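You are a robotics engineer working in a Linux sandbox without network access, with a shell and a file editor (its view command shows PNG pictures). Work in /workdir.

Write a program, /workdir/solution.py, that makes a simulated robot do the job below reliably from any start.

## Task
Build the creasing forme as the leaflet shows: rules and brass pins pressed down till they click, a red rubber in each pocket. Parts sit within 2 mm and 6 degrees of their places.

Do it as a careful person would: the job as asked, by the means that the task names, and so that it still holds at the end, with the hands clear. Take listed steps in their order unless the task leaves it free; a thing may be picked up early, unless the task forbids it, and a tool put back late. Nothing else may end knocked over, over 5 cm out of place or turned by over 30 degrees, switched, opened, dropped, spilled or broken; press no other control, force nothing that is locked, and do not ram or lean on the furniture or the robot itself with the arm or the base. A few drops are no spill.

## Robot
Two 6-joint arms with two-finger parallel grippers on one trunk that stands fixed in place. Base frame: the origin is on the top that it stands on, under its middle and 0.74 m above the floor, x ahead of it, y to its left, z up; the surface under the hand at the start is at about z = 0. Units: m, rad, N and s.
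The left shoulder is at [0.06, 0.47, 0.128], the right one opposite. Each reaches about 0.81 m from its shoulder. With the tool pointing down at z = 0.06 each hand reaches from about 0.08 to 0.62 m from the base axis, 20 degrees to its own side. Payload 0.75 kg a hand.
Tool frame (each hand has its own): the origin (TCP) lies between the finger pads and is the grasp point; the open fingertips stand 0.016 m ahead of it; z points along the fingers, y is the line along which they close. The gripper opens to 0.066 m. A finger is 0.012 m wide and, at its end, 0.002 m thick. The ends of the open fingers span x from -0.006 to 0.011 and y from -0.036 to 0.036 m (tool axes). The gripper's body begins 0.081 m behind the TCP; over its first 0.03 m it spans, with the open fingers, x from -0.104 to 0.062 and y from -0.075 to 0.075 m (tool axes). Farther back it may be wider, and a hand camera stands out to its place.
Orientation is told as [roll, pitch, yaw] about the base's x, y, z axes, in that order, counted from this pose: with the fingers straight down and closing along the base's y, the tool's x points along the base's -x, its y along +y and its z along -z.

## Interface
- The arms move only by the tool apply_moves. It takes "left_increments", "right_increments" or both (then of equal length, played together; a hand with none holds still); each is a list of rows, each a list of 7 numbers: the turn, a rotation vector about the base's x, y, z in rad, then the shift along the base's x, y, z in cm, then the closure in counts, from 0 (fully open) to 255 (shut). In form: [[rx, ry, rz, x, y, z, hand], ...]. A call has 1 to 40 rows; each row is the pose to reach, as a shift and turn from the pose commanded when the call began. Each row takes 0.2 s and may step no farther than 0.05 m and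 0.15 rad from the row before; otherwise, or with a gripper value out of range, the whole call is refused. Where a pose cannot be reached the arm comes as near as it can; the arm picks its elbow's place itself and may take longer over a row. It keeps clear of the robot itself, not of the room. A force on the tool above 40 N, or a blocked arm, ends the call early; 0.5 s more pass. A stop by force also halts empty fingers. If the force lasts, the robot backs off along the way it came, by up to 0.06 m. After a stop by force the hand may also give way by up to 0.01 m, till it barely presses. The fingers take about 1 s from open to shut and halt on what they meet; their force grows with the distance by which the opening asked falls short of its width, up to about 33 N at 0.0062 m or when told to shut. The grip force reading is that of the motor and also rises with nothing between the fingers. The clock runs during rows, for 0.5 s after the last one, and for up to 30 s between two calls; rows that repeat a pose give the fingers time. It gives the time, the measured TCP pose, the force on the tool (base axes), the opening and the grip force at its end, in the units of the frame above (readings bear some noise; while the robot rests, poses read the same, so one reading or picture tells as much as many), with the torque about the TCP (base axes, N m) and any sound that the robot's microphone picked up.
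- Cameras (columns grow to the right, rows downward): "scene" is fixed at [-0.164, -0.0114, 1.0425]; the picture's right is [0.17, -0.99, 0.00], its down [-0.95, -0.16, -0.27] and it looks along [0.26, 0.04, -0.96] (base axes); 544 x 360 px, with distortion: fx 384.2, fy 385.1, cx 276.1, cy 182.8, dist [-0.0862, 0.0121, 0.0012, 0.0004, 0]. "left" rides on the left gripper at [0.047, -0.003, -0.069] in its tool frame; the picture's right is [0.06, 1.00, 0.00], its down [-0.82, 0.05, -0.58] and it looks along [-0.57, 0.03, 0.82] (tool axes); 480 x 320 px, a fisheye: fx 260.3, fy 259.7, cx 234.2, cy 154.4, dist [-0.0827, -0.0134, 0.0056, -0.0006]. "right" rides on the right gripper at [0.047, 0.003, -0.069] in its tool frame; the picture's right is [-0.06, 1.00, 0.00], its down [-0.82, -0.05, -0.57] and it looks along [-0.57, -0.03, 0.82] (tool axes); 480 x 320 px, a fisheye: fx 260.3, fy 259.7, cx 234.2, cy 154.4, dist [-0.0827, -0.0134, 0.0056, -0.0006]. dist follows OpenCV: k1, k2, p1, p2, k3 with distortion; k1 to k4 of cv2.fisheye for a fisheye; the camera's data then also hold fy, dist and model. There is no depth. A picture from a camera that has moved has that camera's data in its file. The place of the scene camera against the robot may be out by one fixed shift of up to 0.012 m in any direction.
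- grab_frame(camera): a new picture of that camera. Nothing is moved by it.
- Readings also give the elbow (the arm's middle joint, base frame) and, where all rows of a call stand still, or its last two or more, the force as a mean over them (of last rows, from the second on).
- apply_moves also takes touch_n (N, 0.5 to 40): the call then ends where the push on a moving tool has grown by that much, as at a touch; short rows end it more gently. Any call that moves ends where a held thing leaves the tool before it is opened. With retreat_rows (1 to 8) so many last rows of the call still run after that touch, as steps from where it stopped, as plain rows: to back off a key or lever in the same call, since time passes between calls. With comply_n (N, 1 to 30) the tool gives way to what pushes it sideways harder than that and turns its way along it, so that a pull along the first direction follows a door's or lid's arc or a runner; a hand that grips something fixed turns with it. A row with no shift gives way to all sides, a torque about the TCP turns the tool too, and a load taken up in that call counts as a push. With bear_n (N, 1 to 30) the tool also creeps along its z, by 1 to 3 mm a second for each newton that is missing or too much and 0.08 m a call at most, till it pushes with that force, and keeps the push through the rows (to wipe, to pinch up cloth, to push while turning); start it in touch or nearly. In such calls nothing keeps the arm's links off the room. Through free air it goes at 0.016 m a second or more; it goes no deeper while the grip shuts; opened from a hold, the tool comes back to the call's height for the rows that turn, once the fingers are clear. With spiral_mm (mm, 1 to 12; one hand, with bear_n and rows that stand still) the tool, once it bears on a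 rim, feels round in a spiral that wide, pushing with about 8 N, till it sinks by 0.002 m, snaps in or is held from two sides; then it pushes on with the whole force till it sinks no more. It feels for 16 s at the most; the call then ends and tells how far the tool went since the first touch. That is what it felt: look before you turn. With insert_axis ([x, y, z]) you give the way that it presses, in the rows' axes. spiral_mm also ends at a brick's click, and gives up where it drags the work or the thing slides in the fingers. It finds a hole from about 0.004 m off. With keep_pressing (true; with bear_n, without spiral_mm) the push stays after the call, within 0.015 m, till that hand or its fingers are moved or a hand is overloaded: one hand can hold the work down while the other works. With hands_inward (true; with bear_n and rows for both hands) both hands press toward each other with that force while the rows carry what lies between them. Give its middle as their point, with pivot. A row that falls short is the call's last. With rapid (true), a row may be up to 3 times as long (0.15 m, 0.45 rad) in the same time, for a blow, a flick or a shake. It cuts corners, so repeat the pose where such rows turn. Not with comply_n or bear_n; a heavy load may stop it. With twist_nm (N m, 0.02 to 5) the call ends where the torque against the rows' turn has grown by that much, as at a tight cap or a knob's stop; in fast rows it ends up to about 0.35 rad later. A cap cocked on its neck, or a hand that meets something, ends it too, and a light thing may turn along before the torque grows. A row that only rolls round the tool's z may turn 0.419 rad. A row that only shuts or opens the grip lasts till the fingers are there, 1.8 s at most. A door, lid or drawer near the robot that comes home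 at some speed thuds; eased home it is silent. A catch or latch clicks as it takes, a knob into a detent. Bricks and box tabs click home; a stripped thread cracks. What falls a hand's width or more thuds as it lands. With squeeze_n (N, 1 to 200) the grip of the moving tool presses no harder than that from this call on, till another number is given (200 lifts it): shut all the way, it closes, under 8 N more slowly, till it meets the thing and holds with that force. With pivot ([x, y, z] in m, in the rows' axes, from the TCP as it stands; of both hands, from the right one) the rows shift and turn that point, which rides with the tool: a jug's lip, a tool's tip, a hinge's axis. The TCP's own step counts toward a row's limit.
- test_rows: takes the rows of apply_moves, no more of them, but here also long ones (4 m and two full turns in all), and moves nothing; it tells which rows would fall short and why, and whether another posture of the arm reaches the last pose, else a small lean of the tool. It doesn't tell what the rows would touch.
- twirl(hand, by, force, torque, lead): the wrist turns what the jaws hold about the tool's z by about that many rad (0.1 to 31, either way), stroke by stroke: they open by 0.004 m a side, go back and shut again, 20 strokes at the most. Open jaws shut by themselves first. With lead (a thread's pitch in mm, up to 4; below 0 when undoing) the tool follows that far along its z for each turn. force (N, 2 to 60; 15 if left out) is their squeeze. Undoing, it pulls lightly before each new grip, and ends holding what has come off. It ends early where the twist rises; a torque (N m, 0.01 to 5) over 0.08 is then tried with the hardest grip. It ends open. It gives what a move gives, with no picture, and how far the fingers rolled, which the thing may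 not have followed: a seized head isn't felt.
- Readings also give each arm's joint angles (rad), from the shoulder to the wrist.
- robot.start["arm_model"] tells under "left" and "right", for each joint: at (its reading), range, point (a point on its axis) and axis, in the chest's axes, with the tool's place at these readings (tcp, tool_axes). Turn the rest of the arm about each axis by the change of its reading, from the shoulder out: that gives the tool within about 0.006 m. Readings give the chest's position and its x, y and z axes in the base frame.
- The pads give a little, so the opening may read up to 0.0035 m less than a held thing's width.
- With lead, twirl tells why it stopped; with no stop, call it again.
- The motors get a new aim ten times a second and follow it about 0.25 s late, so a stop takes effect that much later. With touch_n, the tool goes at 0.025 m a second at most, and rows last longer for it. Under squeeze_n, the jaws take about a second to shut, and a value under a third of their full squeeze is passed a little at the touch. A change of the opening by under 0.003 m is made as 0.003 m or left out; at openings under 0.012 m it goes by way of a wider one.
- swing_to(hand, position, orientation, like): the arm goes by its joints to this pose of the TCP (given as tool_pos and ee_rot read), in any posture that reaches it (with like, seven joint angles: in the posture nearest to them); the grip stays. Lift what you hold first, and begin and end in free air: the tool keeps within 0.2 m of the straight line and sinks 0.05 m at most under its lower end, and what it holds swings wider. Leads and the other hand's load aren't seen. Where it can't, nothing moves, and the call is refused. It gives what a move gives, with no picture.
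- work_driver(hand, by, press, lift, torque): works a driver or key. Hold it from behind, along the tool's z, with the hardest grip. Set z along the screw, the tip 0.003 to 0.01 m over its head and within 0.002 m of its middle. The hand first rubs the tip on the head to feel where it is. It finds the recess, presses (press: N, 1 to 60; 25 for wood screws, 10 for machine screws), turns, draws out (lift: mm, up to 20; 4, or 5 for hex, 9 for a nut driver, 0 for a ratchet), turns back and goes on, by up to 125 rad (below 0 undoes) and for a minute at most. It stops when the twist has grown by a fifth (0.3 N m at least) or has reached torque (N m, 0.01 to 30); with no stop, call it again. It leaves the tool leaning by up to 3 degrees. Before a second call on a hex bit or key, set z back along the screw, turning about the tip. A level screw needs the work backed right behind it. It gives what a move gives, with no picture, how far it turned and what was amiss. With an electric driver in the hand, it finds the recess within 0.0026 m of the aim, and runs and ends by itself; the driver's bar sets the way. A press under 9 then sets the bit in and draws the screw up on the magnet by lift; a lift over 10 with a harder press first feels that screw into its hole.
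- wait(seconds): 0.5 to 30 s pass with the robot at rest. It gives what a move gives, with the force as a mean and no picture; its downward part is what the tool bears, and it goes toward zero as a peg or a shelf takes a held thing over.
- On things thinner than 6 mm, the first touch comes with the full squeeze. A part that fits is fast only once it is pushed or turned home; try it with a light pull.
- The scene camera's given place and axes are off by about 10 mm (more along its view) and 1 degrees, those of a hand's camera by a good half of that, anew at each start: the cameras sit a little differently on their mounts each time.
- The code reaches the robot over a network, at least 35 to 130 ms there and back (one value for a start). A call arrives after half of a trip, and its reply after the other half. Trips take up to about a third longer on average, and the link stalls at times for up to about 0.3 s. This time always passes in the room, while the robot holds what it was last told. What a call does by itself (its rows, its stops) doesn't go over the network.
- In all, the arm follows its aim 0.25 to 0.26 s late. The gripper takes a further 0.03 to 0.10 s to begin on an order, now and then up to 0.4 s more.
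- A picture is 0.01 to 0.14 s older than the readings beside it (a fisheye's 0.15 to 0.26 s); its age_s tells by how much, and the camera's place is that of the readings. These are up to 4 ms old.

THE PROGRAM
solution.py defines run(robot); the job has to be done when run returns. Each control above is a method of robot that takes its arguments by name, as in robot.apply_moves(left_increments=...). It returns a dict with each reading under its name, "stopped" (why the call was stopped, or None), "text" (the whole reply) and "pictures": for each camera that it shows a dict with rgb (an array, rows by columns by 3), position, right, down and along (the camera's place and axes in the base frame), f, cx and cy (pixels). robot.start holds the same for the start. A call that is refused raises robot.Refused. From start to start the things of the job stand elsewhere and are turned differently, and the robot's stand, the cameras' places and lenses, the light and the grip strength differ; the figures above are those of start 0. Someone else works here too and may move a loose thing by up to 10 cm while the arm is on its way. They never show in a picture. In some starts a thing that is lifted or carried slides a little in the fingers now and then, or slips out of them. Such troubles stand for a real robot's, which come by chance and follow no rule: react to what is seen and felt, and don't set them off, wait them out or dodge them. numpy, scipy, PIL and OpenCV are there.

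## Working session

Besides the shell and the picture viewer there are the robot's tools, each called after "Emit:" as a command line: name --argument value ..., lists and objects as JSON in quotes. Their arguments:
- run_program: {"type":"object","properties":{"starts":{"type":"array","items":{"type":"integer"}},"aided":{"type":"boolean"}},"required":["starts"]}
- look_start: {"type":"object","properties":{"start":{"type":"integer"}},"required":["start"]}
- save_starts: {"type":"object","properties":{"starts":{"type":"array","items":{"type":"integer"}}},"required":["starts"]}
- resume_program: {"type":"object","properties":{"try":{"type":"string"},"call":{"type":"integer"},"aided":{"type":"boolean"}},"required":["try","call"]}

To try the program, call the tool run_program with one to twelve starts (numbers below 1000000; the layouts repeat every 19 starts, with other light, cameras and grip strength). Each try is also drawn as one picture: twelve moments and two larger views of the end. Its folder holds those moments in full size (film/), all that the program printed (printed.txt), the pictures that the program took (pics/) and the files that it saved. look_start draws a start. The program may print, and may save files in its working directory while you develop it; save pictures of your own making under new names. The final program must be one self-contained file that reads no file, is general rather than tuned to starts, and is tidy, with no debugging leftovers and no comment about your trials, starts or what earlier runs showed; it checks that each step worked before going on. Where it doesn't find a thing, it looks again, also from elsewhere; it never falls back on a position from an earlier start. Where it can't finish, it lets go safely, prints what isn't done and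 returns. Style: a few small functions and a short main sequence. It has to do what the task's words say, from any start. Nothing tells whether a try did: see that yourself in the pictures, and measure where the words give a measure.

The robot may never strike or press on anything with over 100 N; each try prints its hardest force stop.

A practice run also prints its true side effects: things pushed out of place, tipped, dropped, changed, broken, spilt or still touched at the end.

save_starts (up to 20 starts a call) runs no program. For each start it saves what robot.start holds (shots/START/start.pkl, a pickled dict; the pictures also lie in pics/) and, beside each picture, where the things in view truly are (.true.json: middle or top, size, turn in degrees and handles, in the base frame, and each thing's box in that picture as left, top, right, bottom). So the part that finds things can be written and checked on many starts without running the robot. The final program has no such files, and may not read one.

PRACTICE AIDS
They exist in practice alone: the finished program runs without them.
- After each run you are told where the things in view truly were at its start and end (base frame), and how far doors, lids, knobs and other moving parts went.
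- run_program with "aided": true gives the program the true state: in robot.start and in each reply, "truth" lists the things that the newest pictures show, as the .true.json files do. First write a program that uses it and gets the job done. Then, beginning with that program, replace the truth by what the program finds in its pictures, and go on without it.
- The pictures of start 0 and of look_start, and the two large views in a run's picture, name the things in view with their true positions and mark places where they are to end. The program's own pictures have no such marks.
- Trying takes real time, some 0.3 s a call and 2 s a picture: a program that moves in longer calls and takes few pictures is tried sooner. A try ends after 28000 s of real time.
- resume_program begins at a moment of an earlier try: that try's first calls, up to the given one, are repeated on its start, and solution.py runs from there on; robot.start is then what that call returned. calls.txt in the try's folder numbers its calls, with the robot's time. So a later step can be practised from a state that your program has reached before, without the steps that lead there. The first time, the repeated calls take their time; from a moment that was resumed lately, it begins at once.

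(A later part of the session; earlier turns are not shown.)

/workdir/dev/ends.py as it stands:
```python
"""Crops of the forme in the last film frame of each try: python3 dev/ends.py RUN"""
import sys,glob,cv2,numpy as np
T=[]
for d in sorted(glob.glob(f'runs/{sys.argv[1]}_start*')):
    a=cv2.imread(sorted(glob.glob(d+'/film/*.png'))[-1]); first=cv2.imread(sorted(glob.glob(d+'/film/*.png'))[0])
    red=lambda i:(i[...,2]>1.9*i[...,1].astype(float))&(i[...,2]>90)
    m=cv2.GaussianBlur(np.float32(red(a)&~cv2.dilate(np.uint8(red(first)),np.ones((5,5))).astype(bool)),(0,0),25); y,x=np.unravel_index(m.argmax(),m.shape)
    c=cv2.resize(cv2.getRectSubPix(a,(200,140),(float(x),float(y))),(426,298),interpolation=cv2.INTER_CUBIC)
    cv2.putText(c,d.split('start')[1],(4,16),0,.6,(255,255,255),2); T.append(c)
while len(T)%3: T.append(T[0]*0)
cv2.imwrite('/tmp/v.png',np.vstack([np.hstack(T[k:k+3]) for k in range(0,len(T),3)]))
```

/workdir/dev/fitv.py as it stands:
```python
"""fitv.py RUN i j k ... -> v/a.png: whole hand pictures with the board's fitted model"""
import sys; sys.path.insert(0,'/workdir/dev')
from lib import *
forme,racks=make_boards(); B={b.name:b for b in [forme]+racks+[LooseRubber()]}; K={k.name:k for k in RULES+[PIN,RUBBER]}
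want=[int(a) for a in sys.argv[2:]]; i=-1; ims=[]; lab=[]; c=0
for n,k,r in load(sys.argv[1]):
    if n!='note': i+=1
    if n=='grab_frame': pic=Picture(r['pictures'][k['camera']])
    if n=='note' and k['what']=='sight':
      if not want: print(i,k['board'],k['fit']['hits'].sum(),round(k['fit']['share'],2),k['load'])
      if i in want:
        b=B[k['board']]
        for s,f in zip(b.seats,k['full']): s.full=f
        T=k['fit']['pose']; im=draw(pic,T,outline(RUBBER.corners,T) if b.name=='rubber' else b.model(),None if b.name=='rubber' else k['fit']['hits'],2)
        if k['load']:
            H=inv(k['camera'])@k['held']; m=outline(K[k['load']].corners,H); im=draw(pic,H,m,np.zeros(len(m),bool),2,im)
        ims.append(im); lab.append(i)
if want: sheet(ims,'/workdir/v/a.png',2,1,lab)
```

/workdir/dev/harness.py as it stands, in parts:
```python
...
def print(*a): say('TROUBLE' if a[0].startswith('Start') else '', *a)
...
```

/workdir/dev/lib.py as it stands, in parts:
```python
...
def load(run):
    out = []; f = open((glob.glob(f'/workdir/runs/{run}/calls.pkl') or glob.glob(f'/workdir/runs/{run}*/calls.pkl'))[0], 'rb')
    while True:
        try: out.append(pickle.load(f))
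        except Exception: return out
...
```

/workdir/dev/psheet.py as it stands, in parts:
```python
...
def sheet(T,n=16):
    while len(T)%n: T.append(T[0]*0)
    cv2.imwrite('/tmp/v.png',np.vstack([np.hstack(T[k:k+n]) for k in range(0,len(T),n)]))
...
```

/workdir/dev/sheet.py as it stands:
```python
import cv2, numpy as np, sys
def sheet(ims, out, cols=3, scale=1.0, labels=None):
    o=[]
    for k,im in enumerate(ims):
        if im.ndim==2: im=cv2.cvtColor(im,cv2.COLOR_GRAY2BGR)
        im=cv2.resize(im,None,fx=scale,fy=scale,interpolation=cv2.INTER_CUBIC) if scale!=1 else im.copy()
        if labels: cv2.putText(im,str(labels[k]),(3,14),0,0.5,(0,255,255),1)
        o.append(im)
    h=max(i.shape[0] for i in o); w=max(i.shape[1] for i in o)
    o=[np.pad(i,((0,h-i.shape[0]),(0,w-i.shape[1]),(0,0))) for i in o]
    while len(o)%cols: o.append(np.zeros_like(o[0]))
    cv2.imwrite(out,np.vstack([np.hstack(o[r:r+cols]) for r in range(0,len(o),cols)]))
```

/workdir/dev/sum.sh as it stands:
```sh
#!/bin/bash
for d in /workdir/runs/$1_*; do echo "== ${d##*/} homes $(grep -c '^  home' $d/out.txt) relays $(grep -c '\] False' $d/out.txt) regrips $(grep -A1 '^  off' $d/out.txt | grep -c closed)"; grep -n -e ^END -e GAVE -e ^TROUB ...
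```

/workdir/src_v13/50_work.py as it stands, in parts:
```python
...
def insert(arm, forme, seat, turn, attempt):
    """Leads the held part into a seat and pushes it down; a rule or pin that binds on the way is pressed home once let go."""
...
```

Emit:
run_program --starts '[3805,3824,3806,3816,3817,3801,3803,3812,3808,3810,3815,3814]' --aided true

```text
start 3805: the program ran to its end; ended at 1822 s after 1772 calls; force stops 0; side effects: none; picture: runs/054_start3805/film.png
truly, at the start (base frame, m): ejection rubber middle [0.562, 0.158, 0.009], turned 129.0 degrees; ejection rubber middle [0.562, 0.217, 0.009], turned 102.0 degrees; ejection rubber middle [0.598, 0.274, 0.009], turned 126.0 degrees; ejection rubber middle [0.541, 0.373, 0.009], turned 103.0 degrees; long creasing rule middle [0.36, -0.373, 0.022], turned 72.0 degrees; long creasing rule middle [0.371, -0.338, 0.022], turned 72.0 degrees; long creasing rule middle [0.382, -0.304, 0.022], turned 72.0 degrees; long creasing rule middle [0.393, -0.27, 0.022], turned 72.0 degrees; medium creasing rule middle [0.455, 0.27, 0.022], turned 89.0 degrees; medium creasing rule middle [0.419, 0.27, 0.022], turned 89.0 degrees; medium creasing rule middle [0.383, 0.271, 0.022], turned 89.0 degrees; medium creasing rule middle [0.347, 0.272, 0.022], turned 89.0 degrees; short creasing rule middle [0.457, 0.344, 0.022], turned 89.0 degrees; short creasing rule middle [0.421, 0.344, 0.022], turned 89.0 degrees; short creasing rule middle [0.385, 0.345, 0.022], turned 89.0 degrees; short creasing rule middle [0.349, 0.346, 0.022], turned 89.0 degrees
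truly, at the end (base frame, m): ejection rubber middle [0.425, -0.08, 0.021], turned 90.0 degrees; ejection rubber middle [0.425, -0.03, 0.021], turned 90.0 degrees; ejection rubber middle [0.425, 0.02, 0.021], turned 90.0 degrees; ejection rubber middle [0.425, 0.07, 0.021], turned 90.0 degrees; long creasing rule middle [0.425, 0.05, 0.017], turned -90.0 degrees; long creasing rule middle [0.425, -0.01, 0.017], turned -90.0 degrees; long creasing rule middle [0.425, -0.05, 0.017], turned 90.0 degrees; long creasing rule middle [0.425, -0.11, 0.017], turned 90.0 degrees; medium creasing rule middle [0.378, -0.08, 0.017], turned 90.0 degrees; medium creasing rule middle [0.472, 0.02, 0.017], turned 90.0 degrees; medium creasing rule middle [0.51, 0.02, 0.017], turned -90.0 degrees; medium creasing rule middle [0.34, -0.08, 0.017], turned 90.0 degrees; short creasing rule middle [0.378, -0.03, 0.017], turned 90.0 degrees; short creasing rule middle [0.378, 0.07, 0.017], turned 90.0 degrees; short creasing rule middle [0.472, 0.07, 0.017], turned 90.0 degrees; short creasing rule middle [0.472, -0.03, 0.017], turned 90.0 degrees

start 3824: the program ran to its end; ended at 1581 s after 1445 calls; force stops 0; side effects: none; picture: runs/054_start3824/film.png
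truly, at the start (base frame, m): ejection rubber middle [0.562, 0.158, 0.009], turned 129.0 degrees; ejection rubber middle [0.562, 0.217, 0.009], turned 102.0 degrees; ejection rubber middle [0.598, 0.274, 0.009], turned 126.0 degrees; ejection rubber middle [0.541, 0.373, 0.009], turned 103.0 degrees; long creasing rule middle [0.36, -0.373, 0.022], turned 72.0 degrees; long creasing rule middle [0.371, -0.338, 0.022], turned 72.0 degrees; long creasing rule middle [0.382, -0.304, 0.022], turned 72.0 degrees; long creasing rule middle [0.393, -0.27, 0.022], turned 72.0 degrees; medium creasing rule middle [0.455, 0.27, 0.022], turned 89.0 degrees; medium creasing rule middle [0.419, 0.27, 0.022], turned 89.0 degrees; medium creasing rule middle [0.383, 0.271, 0.022], turned 89.0 degrees; medium creasing rule middle [0.347, 0.272, 0.022], turned 89.0 degrees; short creasing rule middle [0.457, 0.344, 0.022], turned 89.0 degrees; short creasing rule middle [0.421, 0.344, 0.022], turned 89.0 degrees; short creasing rule middle [0.385, 0.345, 0.022], turned 89.0 degrees; short creasing rule middle [0.349, 0.346, 0.022], turned 89.0 degrees
truly, at the end (base frame, m): ejection rubber middle [0.425, -0.08, 0.021], turned 90.0 degrees; ejection rubber middle [0.425, -0.03, 0.021], turned 90.0 degrees; ejection rubber middle [0.425, 0.02, 0.021], turned 90.0 degrees; ejection rubber middle [0.425, 0.07, 0.021], turned 90.0 degrees; long creasing rule middle [0.425, 0.05, 0.017], turned -90.0 degrees; long creasing rule middle [0.425, -0.01, 0.017], turned -90.0 degrees; long creasing rule middle [0.425, -0.05, 0.017], turned 90.0 degrees; long creasing rule middle [0.425, -0.11, 0.017], turned 90.0 degrees; medium creasing rule middle [0.378, -0.08, 0.017], turned 90.0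 degrees; medium creasing rule middle [0.472, 0.02, 0.017], turned 90.0 degrees; medium creasing rule middle [0.51, 0.02, 0.017], turned -90.0 degrees; medium creasing rule middle [0.34, -0.08, 0.017], turned 90.0 degrees; short creasing rule middle [0.378, -0.03, 0.017], turned 89.0 degrees; short creasing rule middle [0.378, 0.07, 0.017], turned 90.0 degrees; short creasing rule middle [0.472, 0.07, 0.017], turned 90.0 degrees; short creasing rule middle [0.472, -0.03, 0.017], turned 90.0 degrees

start 3806: the program ran to its end; ended at 1544 s after 1456 calls; force stops 0; side effects: none; picture: runs/054_start3806/film.png
truly, at the start (base frame, m): ejection rubber middle [0.067, -0.202, 0.009], turned -47.0 degrees; ejection rubber middle [0.097, -0.158, 0.009], turned -113.0 degrees; ejection rubber middle [0.093, -0.26, 0.009], turned -103.0 degrees; long creasing rule middle [0.222, 0.39, 0.022], turned -76.0 degrees; long creasing rule middle [0.231, 0.355, 0.022], turned -76.0 degrees; long creasing rule middle [0.239, 0.32, 0.022], turned -76.0 degrees; long creasing rule middle [0.248, 0.285, 0.022], turned -76.0 degrees; medium creasing rule middle [0.211, -0.226, 0.022], turned -105.0 degrees; medium creasing rule middle [0.245, -0.235, 0.022], turned -105.0 degrees; medium creasing rule middle [0.28, -0.245, 0.022], turned -105.0 degrees; medium creasing rule middle [0.315, -0.254, 0.022], turned -105.0 degrees; short creasing rule middle [0.191, -0.298, 0.022], turned -105.0 degrees; short creasing rule middle [0.226, -0.307, 0.022], turned -105.0 degrees; short creasing rule middle [0.261, -0.316, 0.022], turned -105.0 degrees; short creasing rule middle [0.296, -0.326, 0.022], turned -105.0 degrees; brass lay pin middle [0.149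, 0.362, 0.022], turned -76.0 degrees
truly, at the end (base frame, m): ejection rubber middle [0.175, 0.03, 0.021], turned -90.0 degrees; ejection rubber middle [0.175, -0.02, 0.021], turned 90.0 degrees; ejection rubber middle [0.175, -0.07, 0.021], turned -90.0 degrees; ejection rubber middle [0.175, 0.08, 0.021], turned -90.0 degrees; long creasing rule middle [0.175, -0.05, 0.017], turned -90.0 degrees; long creasing rule middle [0.175, 0.01, 0.017], turned -90.0 degrees; long creasing rule middle [0.175, 0.05, 0.017], turned -90.0 degrees; long creasing rule middle [0.175, 0.11, 0.017], turned -90.0 degrees; medium creasing rule middle [0.26, 0.08, 0.017], turned -90.0 degrees; medium creasing rule middle [0.222, 0.08, 0.017], turned -90.0 degrees; medium creasing rule middle [0.09, -0.02, 0.017], turned -90.0 degrees; medium creasing rule middle [0.128, -0.02, 0.017], turned 90.0 degrees; short creasing rule middle [0.128, -0.07, 0.017], turned -90.0 degrees; short creasing rule middle [0.222, -0.07, 0.017], turned -90.0 degrees; short creasing rule middle [0.128, 0.03, 0.017], turned -90.0 degrees; short creasing rule middle [0.222, 0.03, 0.017], turned -90.0 degrees

start 3816: the program ran to its end; ended at 1441 s after 1319 calls; force stops 0; side effects: none; picture: runs/054_start3816/film.png
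truly, at the start (base frame, m): ejection rubber middle [0.025, -0.092, 0.009], turned -86.0 degrees; ejection rubber middle [0.144, -0.305, 0.009], turned -129.0 degrees; ejection rubber middle [0.069, -0.227, 0.009], turned -96.0 degrees; ejection rubber middle [0.016, -0.252, 0.009], turned -101.0 degrees; long creasing rule middle [0.261, 0.37, 0.022], turned -54.0 degrees; long creasing rule middle [0.282, 0.341, 0.022], turned -54.0 degrees; long creasing rule middle [0.304, 0.312, 0.022], turned -54.0 degrees; long creasing rule middle [0.325, 0.283, 0.022], turned -54.0 degrees; medium creasing rule middle [0.215, -0.224, 0.022], turned -89.0 degrees; medium creasing rule middle [0.251, -0.224, 0.022], turned -89.0 degrees; medium creasing rule middle [0.287, -0.223, 0.022], turned -89.0 degrees; medium creasing rule middle [0.323, -0.223, 0.022], turned -89.0 degrees; short creasing rule middle [0.216, -0.298, 0.022], turned -89.0 degrees; short creasing rule middle [0.252, -0.298, 0.022], turned -89.0 degrees; short creasing rule middle [0.288, -0.297, 0.022], turned -89.0 degrees; short creasing rule middle [0.324, -0.297, 0.022], turned -89.0 degrees
truly, at the end (base frame, m): ejection rubber middle [0.175, -0.02, 0.021], turned -90.0 degrees; ejection rubber middle [0.175, 0.08, 0.021], turned 90.0 degrees; ejection rubber middle [0.175, 0.03, 0.021], turned 90.0 degrees; ejection rubber middle [0.175, -0.07, 0.021], turned 91.0 degrees; long creasing rule middle [0.175, -0.05, 0.017], turned -90.0 degrees; long creasing rule middle [0.175, 0.01, 0.017], turned -90.0 degrees; long creasing rule middle [0.175, 0.05, 0.017], turned -90.0 degrees; long creasing rule middle [0.175, 0.11, 0.017], turned 90.0 degrees; medium creasing rule middle [0.26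, 0.08, 0.017], turned -90.0 degrees; medium creasing rule middle [0.09, -0.02, 0.017], turned -90.0 degrees; medium creasing rule middle [0.222, 0.08, 0.017], turned -90.0 degrees; medium creasing rule middle [0.128, -0.02, 0.017], turned -90.0 degrees; short creasing rule middle [0.222, 0.03, 0.017], turned -90.0 degrees; short creasing rule middle [0.128, -0.07, 0.017], turned -90.0 degrees; short creasing rule middle [0.222, -0.07, 0.017], turned 90.0 degrees; brass lay pin middle [0.087, 0.095, 0.018], turned -93.0 degrees

start 3817: the program ran to its end; ended at 1715 s after 1639 calls; force stops 0; side effects: none; picture: runs/054_start3817/film.png
truly, at the start (base frame, m): ejection rubber middle [0.022, -0.178, 0.009], turned -93.0 degrees; ejection rubber middle [-0.001, -0.224, 0.009], turned -92.0 degrees; ejection rubber middle [0.041, -0.32, 0.009], turned -92.0 degrees; ejection rubber middle [0.127, -0.348, 0.009], turned -127.0 degrees; long creasing rule middle [0.116, 0.317, 0.022], turned -99.0 degrees; long creasing rule middle [0.111, 0.281, 0.022], turned -99.0 degrees; long creasing rule middle [0.105, 0.245, 0.022], turned -99.0 degrees; long creasing rule middle [0.1, 0.21, 0.022], turned -99.0 degrees; medium creasing rule middle [0.207, -0.252, 0.022], turned -63.0 degrees; medium creasing rule middle [0.239, -0.236, 0.022], turned -63.0 degrees; medium creasing rule middle [0.271, -0.219, 0.022], turned -63.0 degrees; medium creasing rule middle [0.303, -0.203, 0.022], turned -63.0 degrees; short creasing rule middle [0.24, -0.318, 0.022], turned -63.0 degrees; short creasing rule middle [0.272, -0.302, 0.022], turned -63.0 degrees; short creasing rule middle [0.304, -0.286, 0.022], turned -63.0 degrees; short creasing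 rule middle [0.336, -0.269, 0.022], turned -63.0 degrees
truly, at the end (base frame, m): ejection rubber middle [0.175, -0.07, 0.021], turned 90.0 degrees; ejection rubber middle [0.175, 0.03, 0.021], turned 90.0 degrees; ejection rubber middle [0.175, 0.08, 0.021], turned -90.0 degrees; ejection rubber middle [0.175, -0.02, 0.021], turned 90.0 degrees; long creasing rule middle [0.175, 0.11, 0.017], turned -90.0 degrees; long creasing rule middle [0.175, -0.05, 0.017], turned -90.0 degrees; long creasing rule middle [0.175, 0.01, 0.017], turned -90.0 degrees; long creasing rule middle [0.175, 0.05, 0.017], turned -90.0 degrees; medium creasing rule middle [0.09, -0.02, 0.017], turned -90.0 degrees; medium creasing rule middle [0.26, 0.08, 0.017], turned -90.0 degrees; medium creasing rule middle [0.222, 0.08, 0.017], turned -90.0 degrees; short creasing rule middle [0.128, 0.03, 0.017], turned -90.0 degrees; short creasing rule middle [0.222, -0.07, 0.017], turned -90.0 degrees; short creasing rule middle [0.222, 0.03, 0.017], turned -91.0 degrees; brass lay pin middle [0.087, 0.095, 0.017], turned -44.0 degrees; brass lay pin middle [0.193, -0.109, 0.017], turned -156.0 degrees

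start 3801: the program ran to its end; ended at 1507 s after 1398 calls; force stops 1, the hardest at 40 N; side effects: none; picture: runs/054_start3801/film.png
truly, at the start (base frame, m): ejection rubber middle [0.032, -0.115, 0.009], turned -63.0 degrees; ejection rubber middle [0.002, -0.272, 0.009], turned -66.0 degrees; ejection rubber middle [0.073, -0.222, 0.009], turned -53.0 degrees; ejection rubber middle [0.061, -0.329, 0.009], turned -67.0 degrees; long creasing rule middle [0.202, 0.383, 0.022], turned -54.0 degrees; long creasing rule middle [0.223, 0.354, 0.022], turned -54.0 degrees; long creasing rule middle [0.244, 0.325, 0.022], turned -54.0 degrees; long creasing rule middle [0.266, 0.296, 0.022], turned -54.0 degrees; medium creasing rule middle [0.176, -0.31, 0.022], turned -68.0 degrees; medium creasing rule middle [0.209, -0.297, 0.022], turned -68.0 degrees; medium creasing rule middle [0.242, -0.283, 0.022], turned -68.0 degrees; medium creasing rule middle [0.276, -0.27, 0.022], turned -68.0 degrees; short creasing rule middle [0.204, -0.379, 0.022], turned -68.0 degrees; short creasing rule middle [0.237, -0.365, 0.022], turned -68.0 degrees; short creasing rule middle [0.27, -0.352, 0.022], turned -68.0 degrees; short creasing rule middle [0.304, -0.338, 0.022], turned -68.0 degrees
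truly, at the end (base frame, m): ejection rubber middle [0.175, -0.07, 0.021], turned -90.0 degrees; ejection rubber middle [0.175, 0.08, 0.021], turned -90.0 degrees; ejection rubber middle [0.175, -0.02, 0.021], turned -90.0 degrees; long creasing rule middle [0.175, 0.11, 0.017], turned -90.0 degrees; long creasing rule middle [0.175, -0.05, 0.017], turned -90.0 degrees; long creasing rule middle [0.175, 0.01, 0.017], turned -90.0 degrees; medium creasing rule middle [0.09, -0.02, 0.017], turned -90.0 degrees; medium creasing rule middle [0.26, 0.08, 0.017], turned -90.0 degrees; medium creasing rule middle [0.222, 0.08, 0.017], turned -90.0 degrees; medium creasing rule middle [0.128, -0.02, 0.017], turned -90.0 degrees; short creasing rule middle [0.222, 0.03, 0.017], turned -90.0 degrees; short creasing rule middle [0.222, -0.07, 0.017], turned -90.0 degrees; short creasing rule middle [0.128, -0.07, 0.017], turned -90.0 degrees; brass lay pin middle [0.087, 0.095, 0.018], turned -80.0 degrees; brass lay pin middle [0.087, -0.09, 0.018], turned -82.0 degrees; short rule holder middle [0.239, -0.316, 0.009], turned -68.0 degrees

start 3803: the program ran to its end; ended at 1400 s after 1329 calls; force stops 0; side effects: none; picture: runs/054_start3803/film.png
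truly, at the start (base frame, m): ejection rubber middle [0.346, 0.154, 0.009], turned 109.0 degrees; ejection rubber middle [0.243, 0.319, 0.009], turned 96.0 degrees; ejection rubber middle [0.293, 0.278, 0.009], turned 122.0 degrees; ejection rubber middle [0.185, 0.473, 0.009], turned 59.0 degrees; long creasing rule middle [0.105, -0.283, 0.022], turned 58.0 degrees; long creasing rule middle [0.125, -0.252, 0.022], turned 58.0 degrees; long creasing rule middle [0.144, -0.222, 0.022], turned 58.0 degrees; long creasing rule middle [0.163, -0.192, 0.022], turned 58.0 degrees; medium creasing rule middle [0.095, 0.236, 0.022], turned 85.0 degrees; medium creasing rule middle [0.059, 0.239, 0.022], turned 85.0 degrees; medium creasing rule middle [0.023, 0.243, 0.022], turned 85.0 degrees; medium creasing rule middle [-0.013, 0.246, 0.022], turned 85.0 degrees; short creasing rule middle [0.101, 0.31, 0.022], turned 85.0 degrees; short creasing rule middle [0.066, 0.313, 0.022], turned 85.0 degrees; short creasing rule middle [0.03, 0.316, 0.022], turned 85.0 degrees; short creasing rule middle [-0.006, 0.32, 0.022], turned 85.0 degrees
truly, at the end (base frame, m): ejection rubber middle [0.175, 0.12, 0.021], turned 90.0 degrees; ejection rubber middle [0.175, 0.02, 0.021], turned 90.0 degrees; ejection rubber middle [0.175, 0.07, 0.021], turned 90.0 degrees; ejection rubber middle [0.175, -0.03, 0.021], turned 90.0 degrees; long creasing rule middle [0.175, 0.1, 0.017], turned -90.0 degrees; long creasing rule middle [0.175, 0.04, 0.017], turned -90.0 degrees; long creasing rule middle [0.175, 0.0, 0.017], turned -90.0 degrees; long creasing rule middle [0.175, -0.06, 0.017], turned -90.0 degrees; medium creasing rule middle [0.09, -0.03, 0.017], turned 90.0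 degrees; medium creasing rule middle [0.128, -0.03, 0.017], turned 90.0 degrees; medium creasing rule middle [0.222, 0.07, 0.017], turned 90.0 degrees; medium creasing rule middle [0.26, 0.07, 0.017], turned 90.0 degrees; short creasing rule middle [0.222, 0.12, 0.017], turned 90.0 degrees; short creasing rule middle [0.222, 0.02, 0.017], turned 90.0 degrees; short creasing rule middle [0.128, 0.02, 0.017], turned 90.0 degrees; short creasing rule middle [0.128, 0.12, 0.017], turned -90.0 degrees

start 3812: the program ran to its end; ended at 1277 s after 1216 calls; force stops 0; side effects: none; picture: runs/054_start3812/film.png
truly, at the start (base frame, m): ejection rubber middle [0.163, 0.119, 0.009], turned 95.0 degrees; ejection rubber middle [0.346, 0.098, 0.009], turned 52.0 degrees; ejection rubber middle [0.252, 0.139, 0.009], turned 140.0 degrees; ejection rubber middle [0.318, 0.321, 0.009], turned 100.0 degrees; long creasing rule middle [0.206, -0.371, 0.022], turned 98.0 degrees; long creasing rule middle [0.201, -0.335, 0.022], turned 98.0 degrees; long creasing rule middle [0.196, -0.3, 0.022], turned 98.0 degrees; long creasing rule middle [0.191, -0.264, 0.022], turned 98.0 degrees; medium creasing rule middle [0.194, 0.255, 0.022], turned 108.0 degrees; medium creasing rule middle [0.16, 0.244, 0.022], turned 108.0 degrees; medium creasing rule middle [0.126, 0.233, 0.022], turned 108.0 degrees; medium creasing rule middle [0.091, 0.222, 0.022], turned 108.0 degrees; short creasing rule middle [0.172, 0.326, 0.022], turned 108.0 degrees; short creasing rule middle [0.138, 0.315, 0.022], turned 108.0 degrees; short creasing rule middle [0.103, 0.304, 0.022], turned 108.0 degrees; brass lay pin middle [0.281, -0.351, 0.022], turned 98.0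 degrees
truly, at the end (base frame, m): ejection rubber middle [0.175, -0.13, 0.021], turned 90.0 degrees; ejection rubber middle [0.175, 0.02, 0.021], turned 90.0 degrees; ejection rubber middle [0.175, -0.03, 0.021], turned -90.0 degrees; ejection rubber middle [0.175, -0.08, 0.021], turned 90.0 degrees; long creasing rule middle [0.175, 0.0, 0.017], turned 90.0 degrees; long creasing rule middle [0.175, -0.06, 0.017], turned 90.0 degrees; long creasing rule middle [0.175, -0.1, 0.017], turned 90.0 degrees; long creasing rule middle [0.175, -0.16, 0.017], turned 90.0 degrees; medium creasing rule middle [0.128, -0.13, 0.017], turned 90.0 degrees; medium creasing rule middle [0.26, -0.03, 0.017], turned 90.0 degrees; medium creasing rule middle [0.222, -0.03, 0.017], turned 90.0 degrees; medium creasing rule middle [0.09, -0.13, 0.017], turned 90.0 degrees; short creasing rule middle [0.222, -0.08, 0.017], turned 90.0 degrees; short creasing rule middle [0.222, 0.02, 0.017], turned 90.0 degrees; brass lay pin middle [0.263, 0.04, 0.017], turned 135.0 degrees; brass lay pin middle [0.263, -0.145, 0.017], turned 112.0 degrees

start 3808: the program ran to its end; ended at 1212 s after 1114 calls; force stops 0; side effects: none; picture: runs/054_start3808/film.png
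truly, at the start (base frame, m): ejection rubber middle [-0.002, -0.167, 0.009], turned -61.0 degrees; ejection rubber middle [0.017, -0.253, 0.009], turned -126.0 degrees; ejection rubber middle [0.003, -0.297, 0.009], turned -104.0 degrees; ejection rubber middle [0.124, -0.249, 0.009], turned -115.0 degrees; long creasing rule middle [0.203, 0.369, 0.022], turned -64.0 degrees; long creasing rule middle [0.218, 0.336, 0.022], turned -64.0 degrees; long creasing rule middle [0.234, 0.304, 0.022], turned -64.0 degrees; long creasing rule middle [0.249, 0.271, 0.022], turned -64.0 degrees; medium creasing rule middle [0.235, -0.243, 0.022], turned -121.0 degrees; medium creasing rule middle [0.266, -0.262, 0.022], turned -121.0 degrees; medium creasing rule middle [0.297, -0.28, 0.022], turned -121.0 degrees; medium creasing rule middle [0.328, -0.298, 0.022], turned -121.0 degrees; short creasing rule middle [0.197, -0.307, 0.022], turned -121.0 degrees; short creasing rule middle [0.228, -0.325, 0.022], turned -121.0 degrees; short creasing rule middle [0.259, -0.344, 0.022], turned -121.0 degrees; short creasing rule middle [0.29, -0.362, 0.022], turned -121.0 degrees
truly, at the end (base frame, m): ejection rubber middle [0.175, 0.08, 0.021], turned -90.0 degrees; long creasing rule middle [0.175, 0.05, 0.017], turned -90.0 degrees; medium creasing rule middle [0.26, 0.08, 0.017], turned -90.0 degrees; medium creasing rule middle [0.222, 0.08, 0.017], turned -90.0 degrees; medium creasing rule middle [0.09, -0.02, 0.017], turned -90.0 degrees; short creasing rule middle [0.222, -0.07, 0.017], turned -90.0 degrees; short creasing rule middle [0.128, -0.07, 0.017], turned -90.0 degrees; brass lay pin middle [0.087, 0.095, 0.017], turned -8.0 degrees; brass lay pin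 middle [0.193, -0.109, 0.018], turned 2.0 degrees; brass lay pin middle [0.087, -0.09, 0.017], turned -18.0 degrees; short rule holder middle [0.265, -0.298, 0.009], turned -121.0 degrees; long rule holder middle [0.207, 0.308, 0.009], turned -64.0 degrees

start 3810: the program ran to its end; ended at 1608 s after 1429 calls; force stops 1, the hardest at 40 N; side effects: none; picture: runs/054_start3810/film.png
truly, at the start (base frame, m): ejection rubber middle [0.01, -0.221, 0.009], turned -114.0 degrees; ejection rubber middle [0.142, -0.185, 0.009], turned -132.0 degrees; ejection rubber middle [0.043, -0.31, 0.009], turned -79.0 degrees; ejection rubber middle [0.122, -0.261, 0.009], turned -100.0 degrees; long creasing rule middle [0.218, 0.372, 0.022], turned -72.0 degrees; long creasing rule middle [0.229, 0.338, 0.022], turned -72.0 degrees; long creasing rule middle [0.24, 0.303, 0.022], turned -72.0 degrees; long creasing rule middle [0.251, 0.269, 0.022], turned -72.0 degrees; medium creasing rule middle [0.243, -0.26, 0.022], turned -100.0 degrees; medium creasing rule middle [0.279, -0.266, 0.022], turned -100.0 degrees; medium creasing rule middle [0.314, -0.272, 0.022], turned -100.0 degrees; medium creasing rule middle [0.35, -0.278, 0.022], turned -100.0 degrees; short creasing rule middle [0.231, -0.332, 0.022], turned -100.0 degrees; short creasing rule middle [0.266, -0.339, 0.022], turned -100.0 degrees; short creasing rule middle [0.302, -0.345, 0.022], turned -100.0 degrees; short creasing rule middle [0.337, -0.351, 0.022], turned -100.0 degrees
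truly, at the end (base frame, m): ejection rubber middle [0.175, 0.03, 0.021], turned 90.0 degrees; ejection rubber middle [0.175, -0.02, 0.021], turned 90.0 degrees; ejection rubber middle [0.175, 0.08, 0.021], turned -90.0 degrees; ejection rubber middle [0.175, -0.07, 0.021], turned -90.0 degrees; long creasing rule middle [0.175, -0.05, 0.017], turned -90.0 degrees; long creasing rule middle [0.175, 0.01, 0.017], turned -90.0 degrees; long creasing rule middle [0.175, 0.05, 0.017], turned -90.0 degrees; long creasing rule middle [0.175, 0.11, 0.017], turned -90.0 degrees; medium creasing rule middle [0.09, -0.02, 0.017], turned -90.0 degrees; medium creasing rule middle [0.26, 0.08, 0.017], turned -90.0 degrees; medium creasing rule middle [0.222, 0.08, 0.017], turned -90.0 degrees; medium creasing rule middle [0.128, -0.02, 0.017], turned 90.0 degrees; short creasing rule middle [0.128, 0.03, 0.017], turned -90.0 degrees; short creasing rule middle [0.222, -0.07, 0.017], turned -90.0 degrees; short creasing rule middle [0.128, -0.07, 0.017], turned -90.0 degrees; short creasing rule middle [0.222, 0.03, 0.017], turned -90.0 degrees

start 3815: the program ran to its end; ended at 1349 s after 1225 calls; force stops 0; side effects: none; picture: runs/054_start3815/film.png
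truly, at the start (base frame, m): ejection rubber middle [0.082, -0.154, 0.009], turned -43.0 degrees; ejection rubber middle [0.044, -0.208, 0.009], turned -118.0 degrees; ejection rubber middle [0.042, -0.247, 0.009], turned -93.0 degrees; ejection rubber middle [0.126, -0.305, 0.009], turned -96.0 degrees; long creasing rule middle [0.307, 0.283, 0.022], turned -94.0 degrees; long creasing rule middle [0.305, 0.247, 0.022], turned -94.0 degrees; long creasing rule middle [0.302, 0.211, 0.022], turned -94.0 degrees; long creasing rule middle [0.299, 0.175, 0.022], turned -94.0 degrees; medium creasing rule middle [0.206, -0.204, 0.022], turned -78.0 degrees; medium creasing rule middle [0.241, -0.196, 0.022], turned -78.0 degrees; medium creasing rule middle [0.276, -0.189, 0.022], turned -78.0 degrees; medium creasing rule middle [0.311, -0.182, 0.022], turned -78.0 degrees; short creasing rule middle [0.221, -0.276, 0.022], turned -78.0 degrees; short creasing rule middle [0.256, -0.269, 0.022], turned -78.0 degrees; short creasing rule middle [0.291, -0.262, 0.022], turned -78.0 degrees; short creasing rule middle [0.326, -0.254, 0.022], turned -78.0 degrees
truly, at the end (base frame, m): ejection rubber middle [0.175, -0.07, 0.021], turned -90.0 degrees; ejection rubber middle [0.175, -0.02, 0.021], turned 90.0 degrees; ejection rubber middle [0.175, 0.03, 0.021], turned 90.0 degrees; ejection rubber middle [0.175, 0.08, 0.021], turned -90.0 degrees; long creasing rule middle [0.175, 0.11, 0.017], turned 90.0 degrees; long creasing rule middle [0.175, 0.05, 0.017], turned 90.0 degrees; long creasing rule middle [0.175, 0.01, 0.017], turned 90.0 degrees; long creasing rule middle [0.175, -0.05, 0.017], turned 90.0 degrees; medium creasing rule middle [0.26, 0.08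, 0.017], turned -90.0 degrees; medium creasing rule middle [0.222, 0.08, 0.017], turned -90.0 degrees; medium creasing rule middle [0.09, -0.02, 0.017], turned -90.0 degrees; medium creasing rule middle [0.128, -0.02, 0.017], turned -90.0 degrees; short creasing rule middle [0.222, 0.03, 0.017], turned -90.0 degrees; short creasing rule middle [0.222, -0.07, 0.017], turned -90.0 degrees; short creasing rule middle [0.128, -0.07, 0.017], turned -90.0 degrees; short creasing rule middle [0.128, 0.03, 0.017], turned -90.0 degrees

start 3814: the program ran to its end; ended at 1515 s after 1510 calls; force stops 0; side effects: none; picture: runs/054_start3814/film.png
truly, at the start (base frame, m): ejection rubber middle [0.335, 0.089, 0.009], turned 85.0 degrees; ejection rubber middle [0.34, 0.205, 0.009], turned 66.0 degrees; ejection rubber middle [0.356, 0.281, 0.009], turned 132.0 degrees; ejection rubber middle [0.283, 0.215, 0.009], turned 59.0 degrees; long creasing rule middle [0.256, -0.403, 0.022], turned 87.0 degrees; long creasing rule middle [0.258, -0.367, 0.022], turned 87.0 degrees; long creasing rule middle [0.26, -0.331, 0.022], turned 87.0 degrees; long creasing rule middle [0.262, -0.295, 0.022], turned 87.0 degrees; medium creasing rule middle [0.185, 0.166, 0.022], turned 69.0 degrees; medium creasing rule middle [0.151, 0.179, 0.022], turned 69.0 degrees; medium creasing rule middle [0.117, 0.192, 0.022], turned 69.0 degrees; medium creasing rule middle [0.084, 0.204, 0.022], turned 69.0 degrees; short creasing rule middle [0.211, 0.236, 0.022], turned 69.0 degrees; short creasing rule middle [0.177, 0.248, 0.022], turned 69.0 degrees; short creasing rule middle [0.143, 0.261, 0.022], turned 69.0 degrees; short creasing rule middle [0.11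, 0.274, 0.022], turned 69.0 degrees
truly, at the end (base frame, m): ejection rubber middle [0.175, 0.02, 0.021], turned 90.0 degrees; ejection rubber middle [0.175, -0.03, 0.021], turned 90.0 degrees; ejection rubber middle [0.175, -0.13, 0.021], turned 90.0 degrees; ejection rubber middle [0.175, -0.08, 0.021], turned 90.0 degrees; long creasing rule middle [0.175, 0.0, 0.017], turned 90.0 degrees; long creasing rule middle [0.175, -0.06, 0.017], turned 90.0 degrees; long creasing rule middle [0.175, -0.1, 0.017], turned 90.0 degrees; long creasing rule middle [0.175, -0.16, 0.017], turned 90.0 degrees; medium creasing rule middle [0.26, -0.03, 0.017], turned 90.0 degrees; medium creasing rule middle [0.128, -0.13, 0.017], turned 90.0 degrees; medium creasing rule middle [0.222, -0.03, 0.017], turned 90.0 degrees; short creasing rule middle [0.128, 0.02, 0.017], turned 90.0 degrees; short creasing rule middle [0.128, -0.08, 0.017], turned 90.0 degrees; short creasing rule middle [0.222, -0.08, 0.017], turned 90.0 degrees; short creasing rule middle [0.222, 0.02, 0.017], turned 90.0 degrees; brass lay pin middle [0.157, 0.059, 0.017], turned 142.0 degrees
```

```bash
cd /workdir && dev/sum.sh 054 170 10
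```

```text
== 054_start3801 homes 6 relays 0 regrips 0
81:    * 173.4 stopped in row 6 (left hand): the held thing left the tool; the commanded pose is now the measured one
83:LOST? 0.0  (array([0.21, 0.13, 0.09]), [([0.202, 0.383, 0.022], -54.0, 0, [0.01, 0.033]), ([0.175, -0.05, 0.017], -90.0, 0, [0.005, 0.028]), ([0.24, 0.22, 0.001], -31.
84:TROUBLE Starting afresh: stopped in row 6 (left hand): the held thing left the tool; the commanded pose is now the measured one.
114:TROUBLE Starting afresh: the long rule was not gripped.
151:    * 247.5 stopped in row 7 (left hand): the held thing left the tool; the commanded pose is now the measured one
153:TROUBLE Starting afresh: stopped in row 7 (left hand): the held thing left the tool; the commanded pose is now the measured one.
249:    * 374.6 stopped in row 3 (left hand): the force on the tool passed its limit at 40 N (the readings are from after the stop); the commanded pose is now the measure
1148:END []
== 054_start3803 homes 1 relays 3 regrips 0
1060:END []
== 054_start3805 homes 11 relays 3 regrips 0
1413:END []
== 054_start3806 homes 5 relays 0 regrips 0
455:  GAVE UP at [-70.  85.]
1157:END []
== 054_start3808 homes 2 relays 1 regrips 0
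903:END []
== 054_start3810 homes 3 relays 1 regrips 0
467:    * 677.0 stopped in row 5 (right hand): the force on the tool passed its limit at 40 N (the readings are from after the stop); the commanded pose is now the measur
1129:END []
== 054_start3812 homes 2 relays 3 regrips 0
985:END []
== 054_start3814 homes 2 relays 2 regrips 0
1208:END []
== 054_start3815 homes 6 relays 1 regrips 0
763:TROUBLE Starting afresh: the brass pin was not gripped.
929:TROUBLE Starting afresh: the brass pin was not gripped.
996:END []
== 054_start3816 homes 6 relays 0 regrips 0
771:TROUBLE Starting afresh: the rubber was not seen.
1064:END []
== 054_start3817 homes 2 relays 1 regrips 0
517:  GAVE UP at [-70.  85.]
1306:END []
== 054_start3824 homes 7 relays 3 regrips 0
1167:END []
```

```bash
cd /workdir && python3 dev/ends.py 054
```

```text
(no output)
```

View /tmp/v.png

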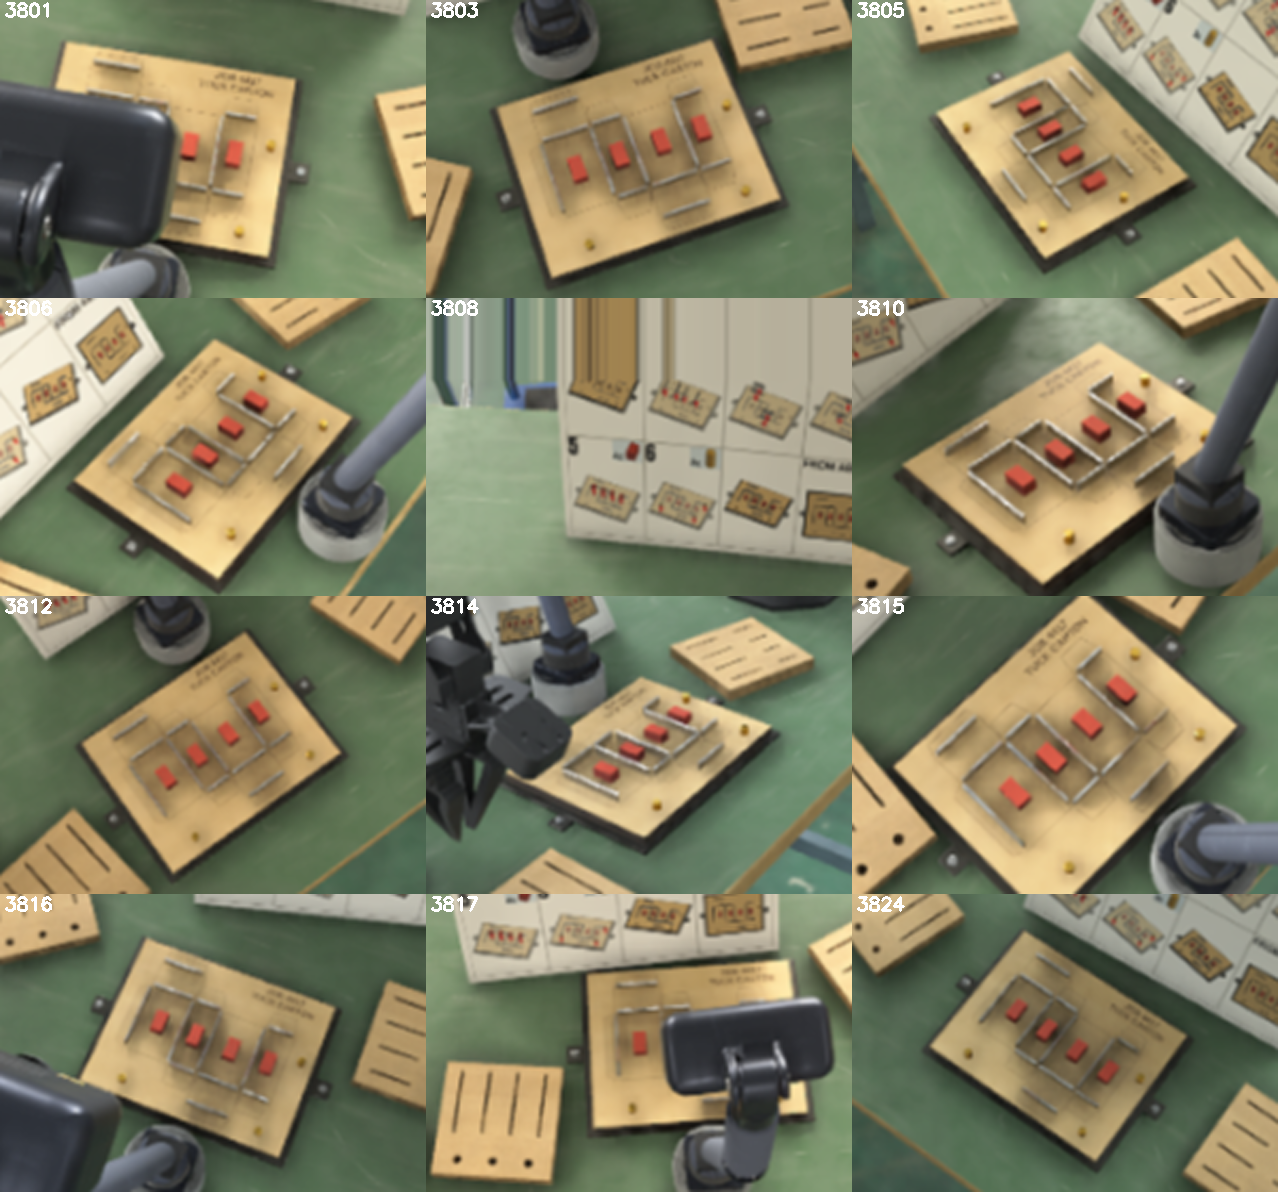

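```bash
cd /workdir && sed -n '745,790p;905,945p' runs/054_start3815/out.txt | grep -v "sight forme" | cut -c1-210
```

```text
    stage [-0.65 -1.27 -2.73] low 0.0 ejecti [0.173, -0.072, 0.027] y-89 t16 [0.014, 0.039] dz15.4
    stage [-0.02 -0.32 -3.92] low 0.0 ejecti [0.175, -0.07, 0.022] y-91 t0 [0.013, 0.031] dz15.0
      push 4.0 high 1.1 sw 0 [0.08 0.44]  ejecti [0.175, -0.07, 0.022] y-91 t0 [0.013, 0.031] dz15.0
      push 4.0 high 0.3 sw 0 [0.26 0.51]  ejecti [0.175, -0.07, 0.021] y-91 t0 [0.012, 0.03] dz15.2
      push 6.6 high -0.3 sw 0 [-0.3   0.02]  ejecti [0.175, -0.07, 0.021] y-91 t0 [0.012, 0.03] dz14.7
  pushed 6.6 left -0.3  ejecti [0.175, -0.07, 0.021] y-91 t0 [0.012, 0.03] dz14.7
  placed 0  ejecti [0.175, -0.07, 0.021] y-90 t0 [0.012, 0.03] dz58.3
checkpoint 926
brass pin [('left', 3.3, 20, array([100., -88.]))] True 877.5
      sight rack of long rules 235 0.89 [ 0.17 -0.91  0.34  1.93  1.42 -2.39]
      sight rack of long rules 148 0.78 [-0.23 -0.    0.07  2.28 -0.11 -0.07]
      sight rack of long rules 110 0.68 [-0.41  0.63 -0.14  2.6  -0.5  -1.09]
      sight rack of long rules 116 0.78 [-0.01  0.77 -0.25  1.29  0.06  1.55]
      sight rack of long rules 110 0.74 [-0.2   0.38 -0.05  0.26  0.29  0.61]
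  closed brass pin [-0.25 -0.32 -0.1   1.15  0.11  0.88] opening 0.0
  failed the brass pin was not gripped
TROUBLE Starting afresh: the brass pin was not gripped.
checkpoint 941
survey rack of long rules 377 0.98 0.81 [  0.46   0.21 -94.07 278.54 233.96  17.78]
brass pin [('left', 3.3, 20, array([100., -88.]))] True 1043.9
      sight rack of long rules 194 0.92 [ 0.33 -0.47  0.01 -0.33  0.62 -1.95]
      sight rack of long rules 146 0.87 [ 0.07 -0.1  -0.01 -0.34  0.38 -0.12]
      sight rack of long rules 143 0.87 [-0.14 -0.08 -0.09  0.61 -0.05  0.26]
      sight rack of long rules 132 0.86 [ 0.04  0.04  0.02 -0.13  0.28 -0.13]
  closed brass pin [-0.11 -0.02 -0.07 -0.09  0.45 -0.26] opening 0.0087
      pull 1.5 of 10.1 [ 0.15 -0.19 -0.26  0.67 -0.06  4.32] [2.1, -1.0, -11.3]
      pull 1.5 of 10.1 [ 0.15 -0.18 -0.28 -0.18  0.57  8.27] [1.8, -1.5, -10.1]
      pull 1.5 of 10.1 [ 0.17 -0.1  -0.46 -0.38  0.2  12.13] [0.2, -2.3, -10.0]
  tamp [ 0.36 -0.1  -0.2   0.26  1.86 -0.75] -
  raw swing 0.0
  hold 4.371 -0.6 0.0 -
  tamp [ 0.08 -0.02 -0.21 -0.59 -0.47 -0.16] -
  stood [  0.08  -0.03 -37.55  99.24 -74.01  -0.  ] -
checkpoint 977
brass pin [('right', 0.0, 0, array([100., -88.]))] True 1025.6
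      push 1.5 high 11.4 sw 0 [0.2  0.39]  -
      push 1.5 high 9.7 sw 0 [ 0.74 -0.49]  -
      push 1.5 high 8.3 sw 0 [ 0.14 -0.5 ]  -
      push 1.5 high 6.1 sw 0 [ 0.13 -1.11]  -
      push 1.5 high 4.4 sw 0 [ 0.9  -0.96]  -
      push 1.5 high 3.6 sw 0 [ 0.42 -0.68]  -
      push 3.1 high 3.6 sw 0 [-0.24 -0.93]  -
      push 5.3 high 3.6 sw 0 [-0.39 -0.56]  -
      push 5.5 high 2.6 sw 0 [ 0.25 -1.19]  -
    * 1242.0 heard: snap
      push 5.5 high 1.8 sw 0 [-0.34 -1.16] snap -
  pushed 5.5 left 1.8 snap -
checkpoint 1131
survey rack of long rules 414 0.97 0.83 [  0.53  -0.07 -93.96 279.12 232.75  18.16]
brass pin [('left', 0.0, 0, array([-85., -88.]))] True 1250.9
      sight rack of long rules 191 1.00 [ 0.01 -0.4   0.18  0.48 -0.16  0.42]
      sight rack of long rules 179 1.00 [ 0.01 -0.08 -0.04 -0.29  0.03 -0.3 ]
      sight rack of long rules 175 1.00 [ 0.17  0.05  0.05  0.14  0.81 -0.14]
      sight rack of long rules 171 1.00 [ 0.04  0.03 -0.01 -0.04 -0.13 -0.02]
  closed brass pin [ 0.16  0.06 -0.04  0.32  0.03 -1.03] opening 0.0
  failed the brass pin was not gripped
TROUBLE Starting afresh: the brass pin was not gripped.
checkpoint 1148
survey rack of long rules 406 1.00 0.91 [  0.53   0.37 -94.02 279.07 233.19  17.79]
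brass pin [('left', 0.0, 0, array([-85., -88.]))] True 1272.3
      sight rack of long rules 222 0.97 [ 0.65  0.1   0.03  0.05  1.16 -1.19]
      sight rack of long rules 156 0.93 [ 0.6   0.07  0.07  0.41 -0.58 -0.36]
      sight rack of long rules 114 0.90 [-0.16 -0.03  0.1   0.09  0.24 -0.33]
      sight rack of long rules 103 0.90 [-0.14 -0.07  0.01  0.16 -0.34  0.66]
  closed brass pin [-0.01  0.23  0.36 -0.25 -1.12 -0.36] opening 0.0084
      pull 1.5 of 10.7 [ 0.25  0.15  0.06  0.1  -1.47  3.98] [0.8, -0.5, -9.9]
      pull 1.5 of 10.7 [-0.1  -0.06  0.06 -0.02 -1.26  8.5 ] [5.5, -9.3, -5.3]
      pull 1.5 of 10.7 [ 0.19  0.01 -0.01  0.38 -1.31 13.67] [1.2, -1.1, -10.3]
  tamp [ 0.08 -0.03  0.15 -0.94 -0.05 -1.26] -
```

```bash
cd /workdir && cat dev/lib.py | head -30; python3 dev/fitv.py 054_start3815 | awk '$1>925 && $1<945 || $1>1131 && $1<1150'; cat dev/calls.py | head -20
```

```text
import glob, pickle, sys
for f in sorted(glob.glob('/workdir/src/*.py')): exec(compile(open(f).read(), f, 'exec'))
from sheet import sheet
np.set_printoptions(precision=2, suppress=True, linewidth=200)
def show(v): return np.r_[np.degrees(v[:3]), np.array(v[3:]) * 1000]
def load(run):
    out = []; f = open((glob.glob(f'/workdir/runs/{run}/calls.pkl') or glob.glob(f'/workdir/runs/{run}*/calls.pkl'))[0], 'rb')
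    while True:
        try: out.append(pickle.load(f))
        except Exception: return out
def draw(pic, T, model, ok=None, scale=2, im=None, mask=False):
    if im is None:
        im = pic.rgb[:, :, ::-1].copy()
        if mask: im[pic.free == 0] = im[pic.free == 0] // 2 + np.uint8([60, 0, 0])
        im = cv2.resize(im, None, fx=scale, fy=scale, interpolation=cv2.INTER_CUBIC)
    P = model[:, 0] if model.ndim == 3 else model
    for k, u in enumerate(pic.pixels(apply(T, P))):
        u = (u + .5) * scale - .5
        if abs(u).max() < 3000: cv2.circle(im, (int(u[0] * 16), int(u[1] * 16)), 14, (0, 255, 0) if ok is None or ok[k] else (0, 0, 255), -1, cv2.LINE_AA, 4)
    return im
929 rack of long rules 235 0.89 None
931 rack of long rules 148 0.78 None
933 rack of long rules 110 0.68 None
935 rack of long rules 116 0.78 None
937 rack of long rules 110 0.74 None
1138 rack of long rules 191 1.0 None
1140 rack of long rules 179 1.0 None
1142 rack of long rules 175 1.0 None
1144 rack of long rules 171 1.0 None
"""calls.py RUN FROM TO : tool readings after the moves"""
import sys; sys.path.insert(0,'/workdir/dev')
from lib import *
L=[x for x in load(sys.argv[1]) if x[0]!='note']
np.set_printoptions(precision=1,suppress=True,linewidth=200)
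for i,(n,k,r) in enumerate(L):
    if n=='apply_moves' and int(sys.argv[2])<=i<=int(sys.argv[3]):
        s='left' if 'left_increments' in k else 'right'; rows=np.array(k[s+'_increments'])
        print(i,s[0],len(rows),'cmd',np.degrees(rows[-1,:3]),rows[-1,3:6]*10,int(rows[-1,6]),'->',np.array(r[s+'_tool_pos'])*1000,np.degrees(r[s+'_ee_rot']),np.array(r[s+'_ft_force']),r[s+'_opening'],r.get('heard',''))
```

```bash
cd /workdir && python3 -c "
import sys; sys.path.insert(0,'dev')
from lib import *
L=[x for x in load('054_start3815') if x[0]!='note']
ims=[];lab=[]
for i,(n,k,r) in enumerate(L):
    if n=='grab_frame' and k['camera']!='scene' and (i in (929,937,1138,1144) or 940<i<950 or 1148<i<1156):
        ims.append(r['pictures'][k['camera']]['rgb'][:,:,::-1].copy()); lab.append(i)
sheet(ims[:9],'/tmp/v.png',3,1,lab[:9]); print(lab)
"; python3 dev/calls.py 054_start3815 934 942
```

```text
[929, 937, 944, 946, 948, 1138, 1144, 1151, 1153, 1155]
934 l 3 cmd [ 0.6 -0.5  0.4] [-3.2  0.  -6.7] 162 -> [202.5 187.7  43.6] [ -3.1 -19.6 -16.7] [-0.1  0.8  5. ] 0.0226 
936 l 3 cmd [ 0.1 -0.9  0.2] [-1.4 -0.1 -1.5] 162 -> [201.9 186.8  42.9] [ -2.6 -20.4 -16.8] [0.5 0.2 4.5] 0.0226 
938 l 2 cmd [0. 0. 0.] [0. 0. 0.] 255 -> [201.2 187.5  42.3] [ -2.6 -20.3 -16.7] [0.3 1.4 4. ] 0.0 
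939 l 2 cmd [0. 0. 0.] [0. 0. 0.] 189 -> [200.9 187.5  42.1] [ -2.5 -20.3 -16.8] [-0.4  1.9  4. ] 0.0171 
940 l 6 cmd [-2.1 -0.6 -0.3] [ 0.8 -3.9 58.4] 189 -> [200.9 186.6  87.3] [ -2.7 -20.4 -17.1] [ 0.8 -2.3 -9.1] 0.0171 
941 l 11 cmd [ 5.4 19.2 19.5] [117.2 283.6 142.2] 189 -> [315.5 466.7 237.8] [-1.3 -1.6  2.5] [-8.9 -1.8 -7.3] 0.0171 
```

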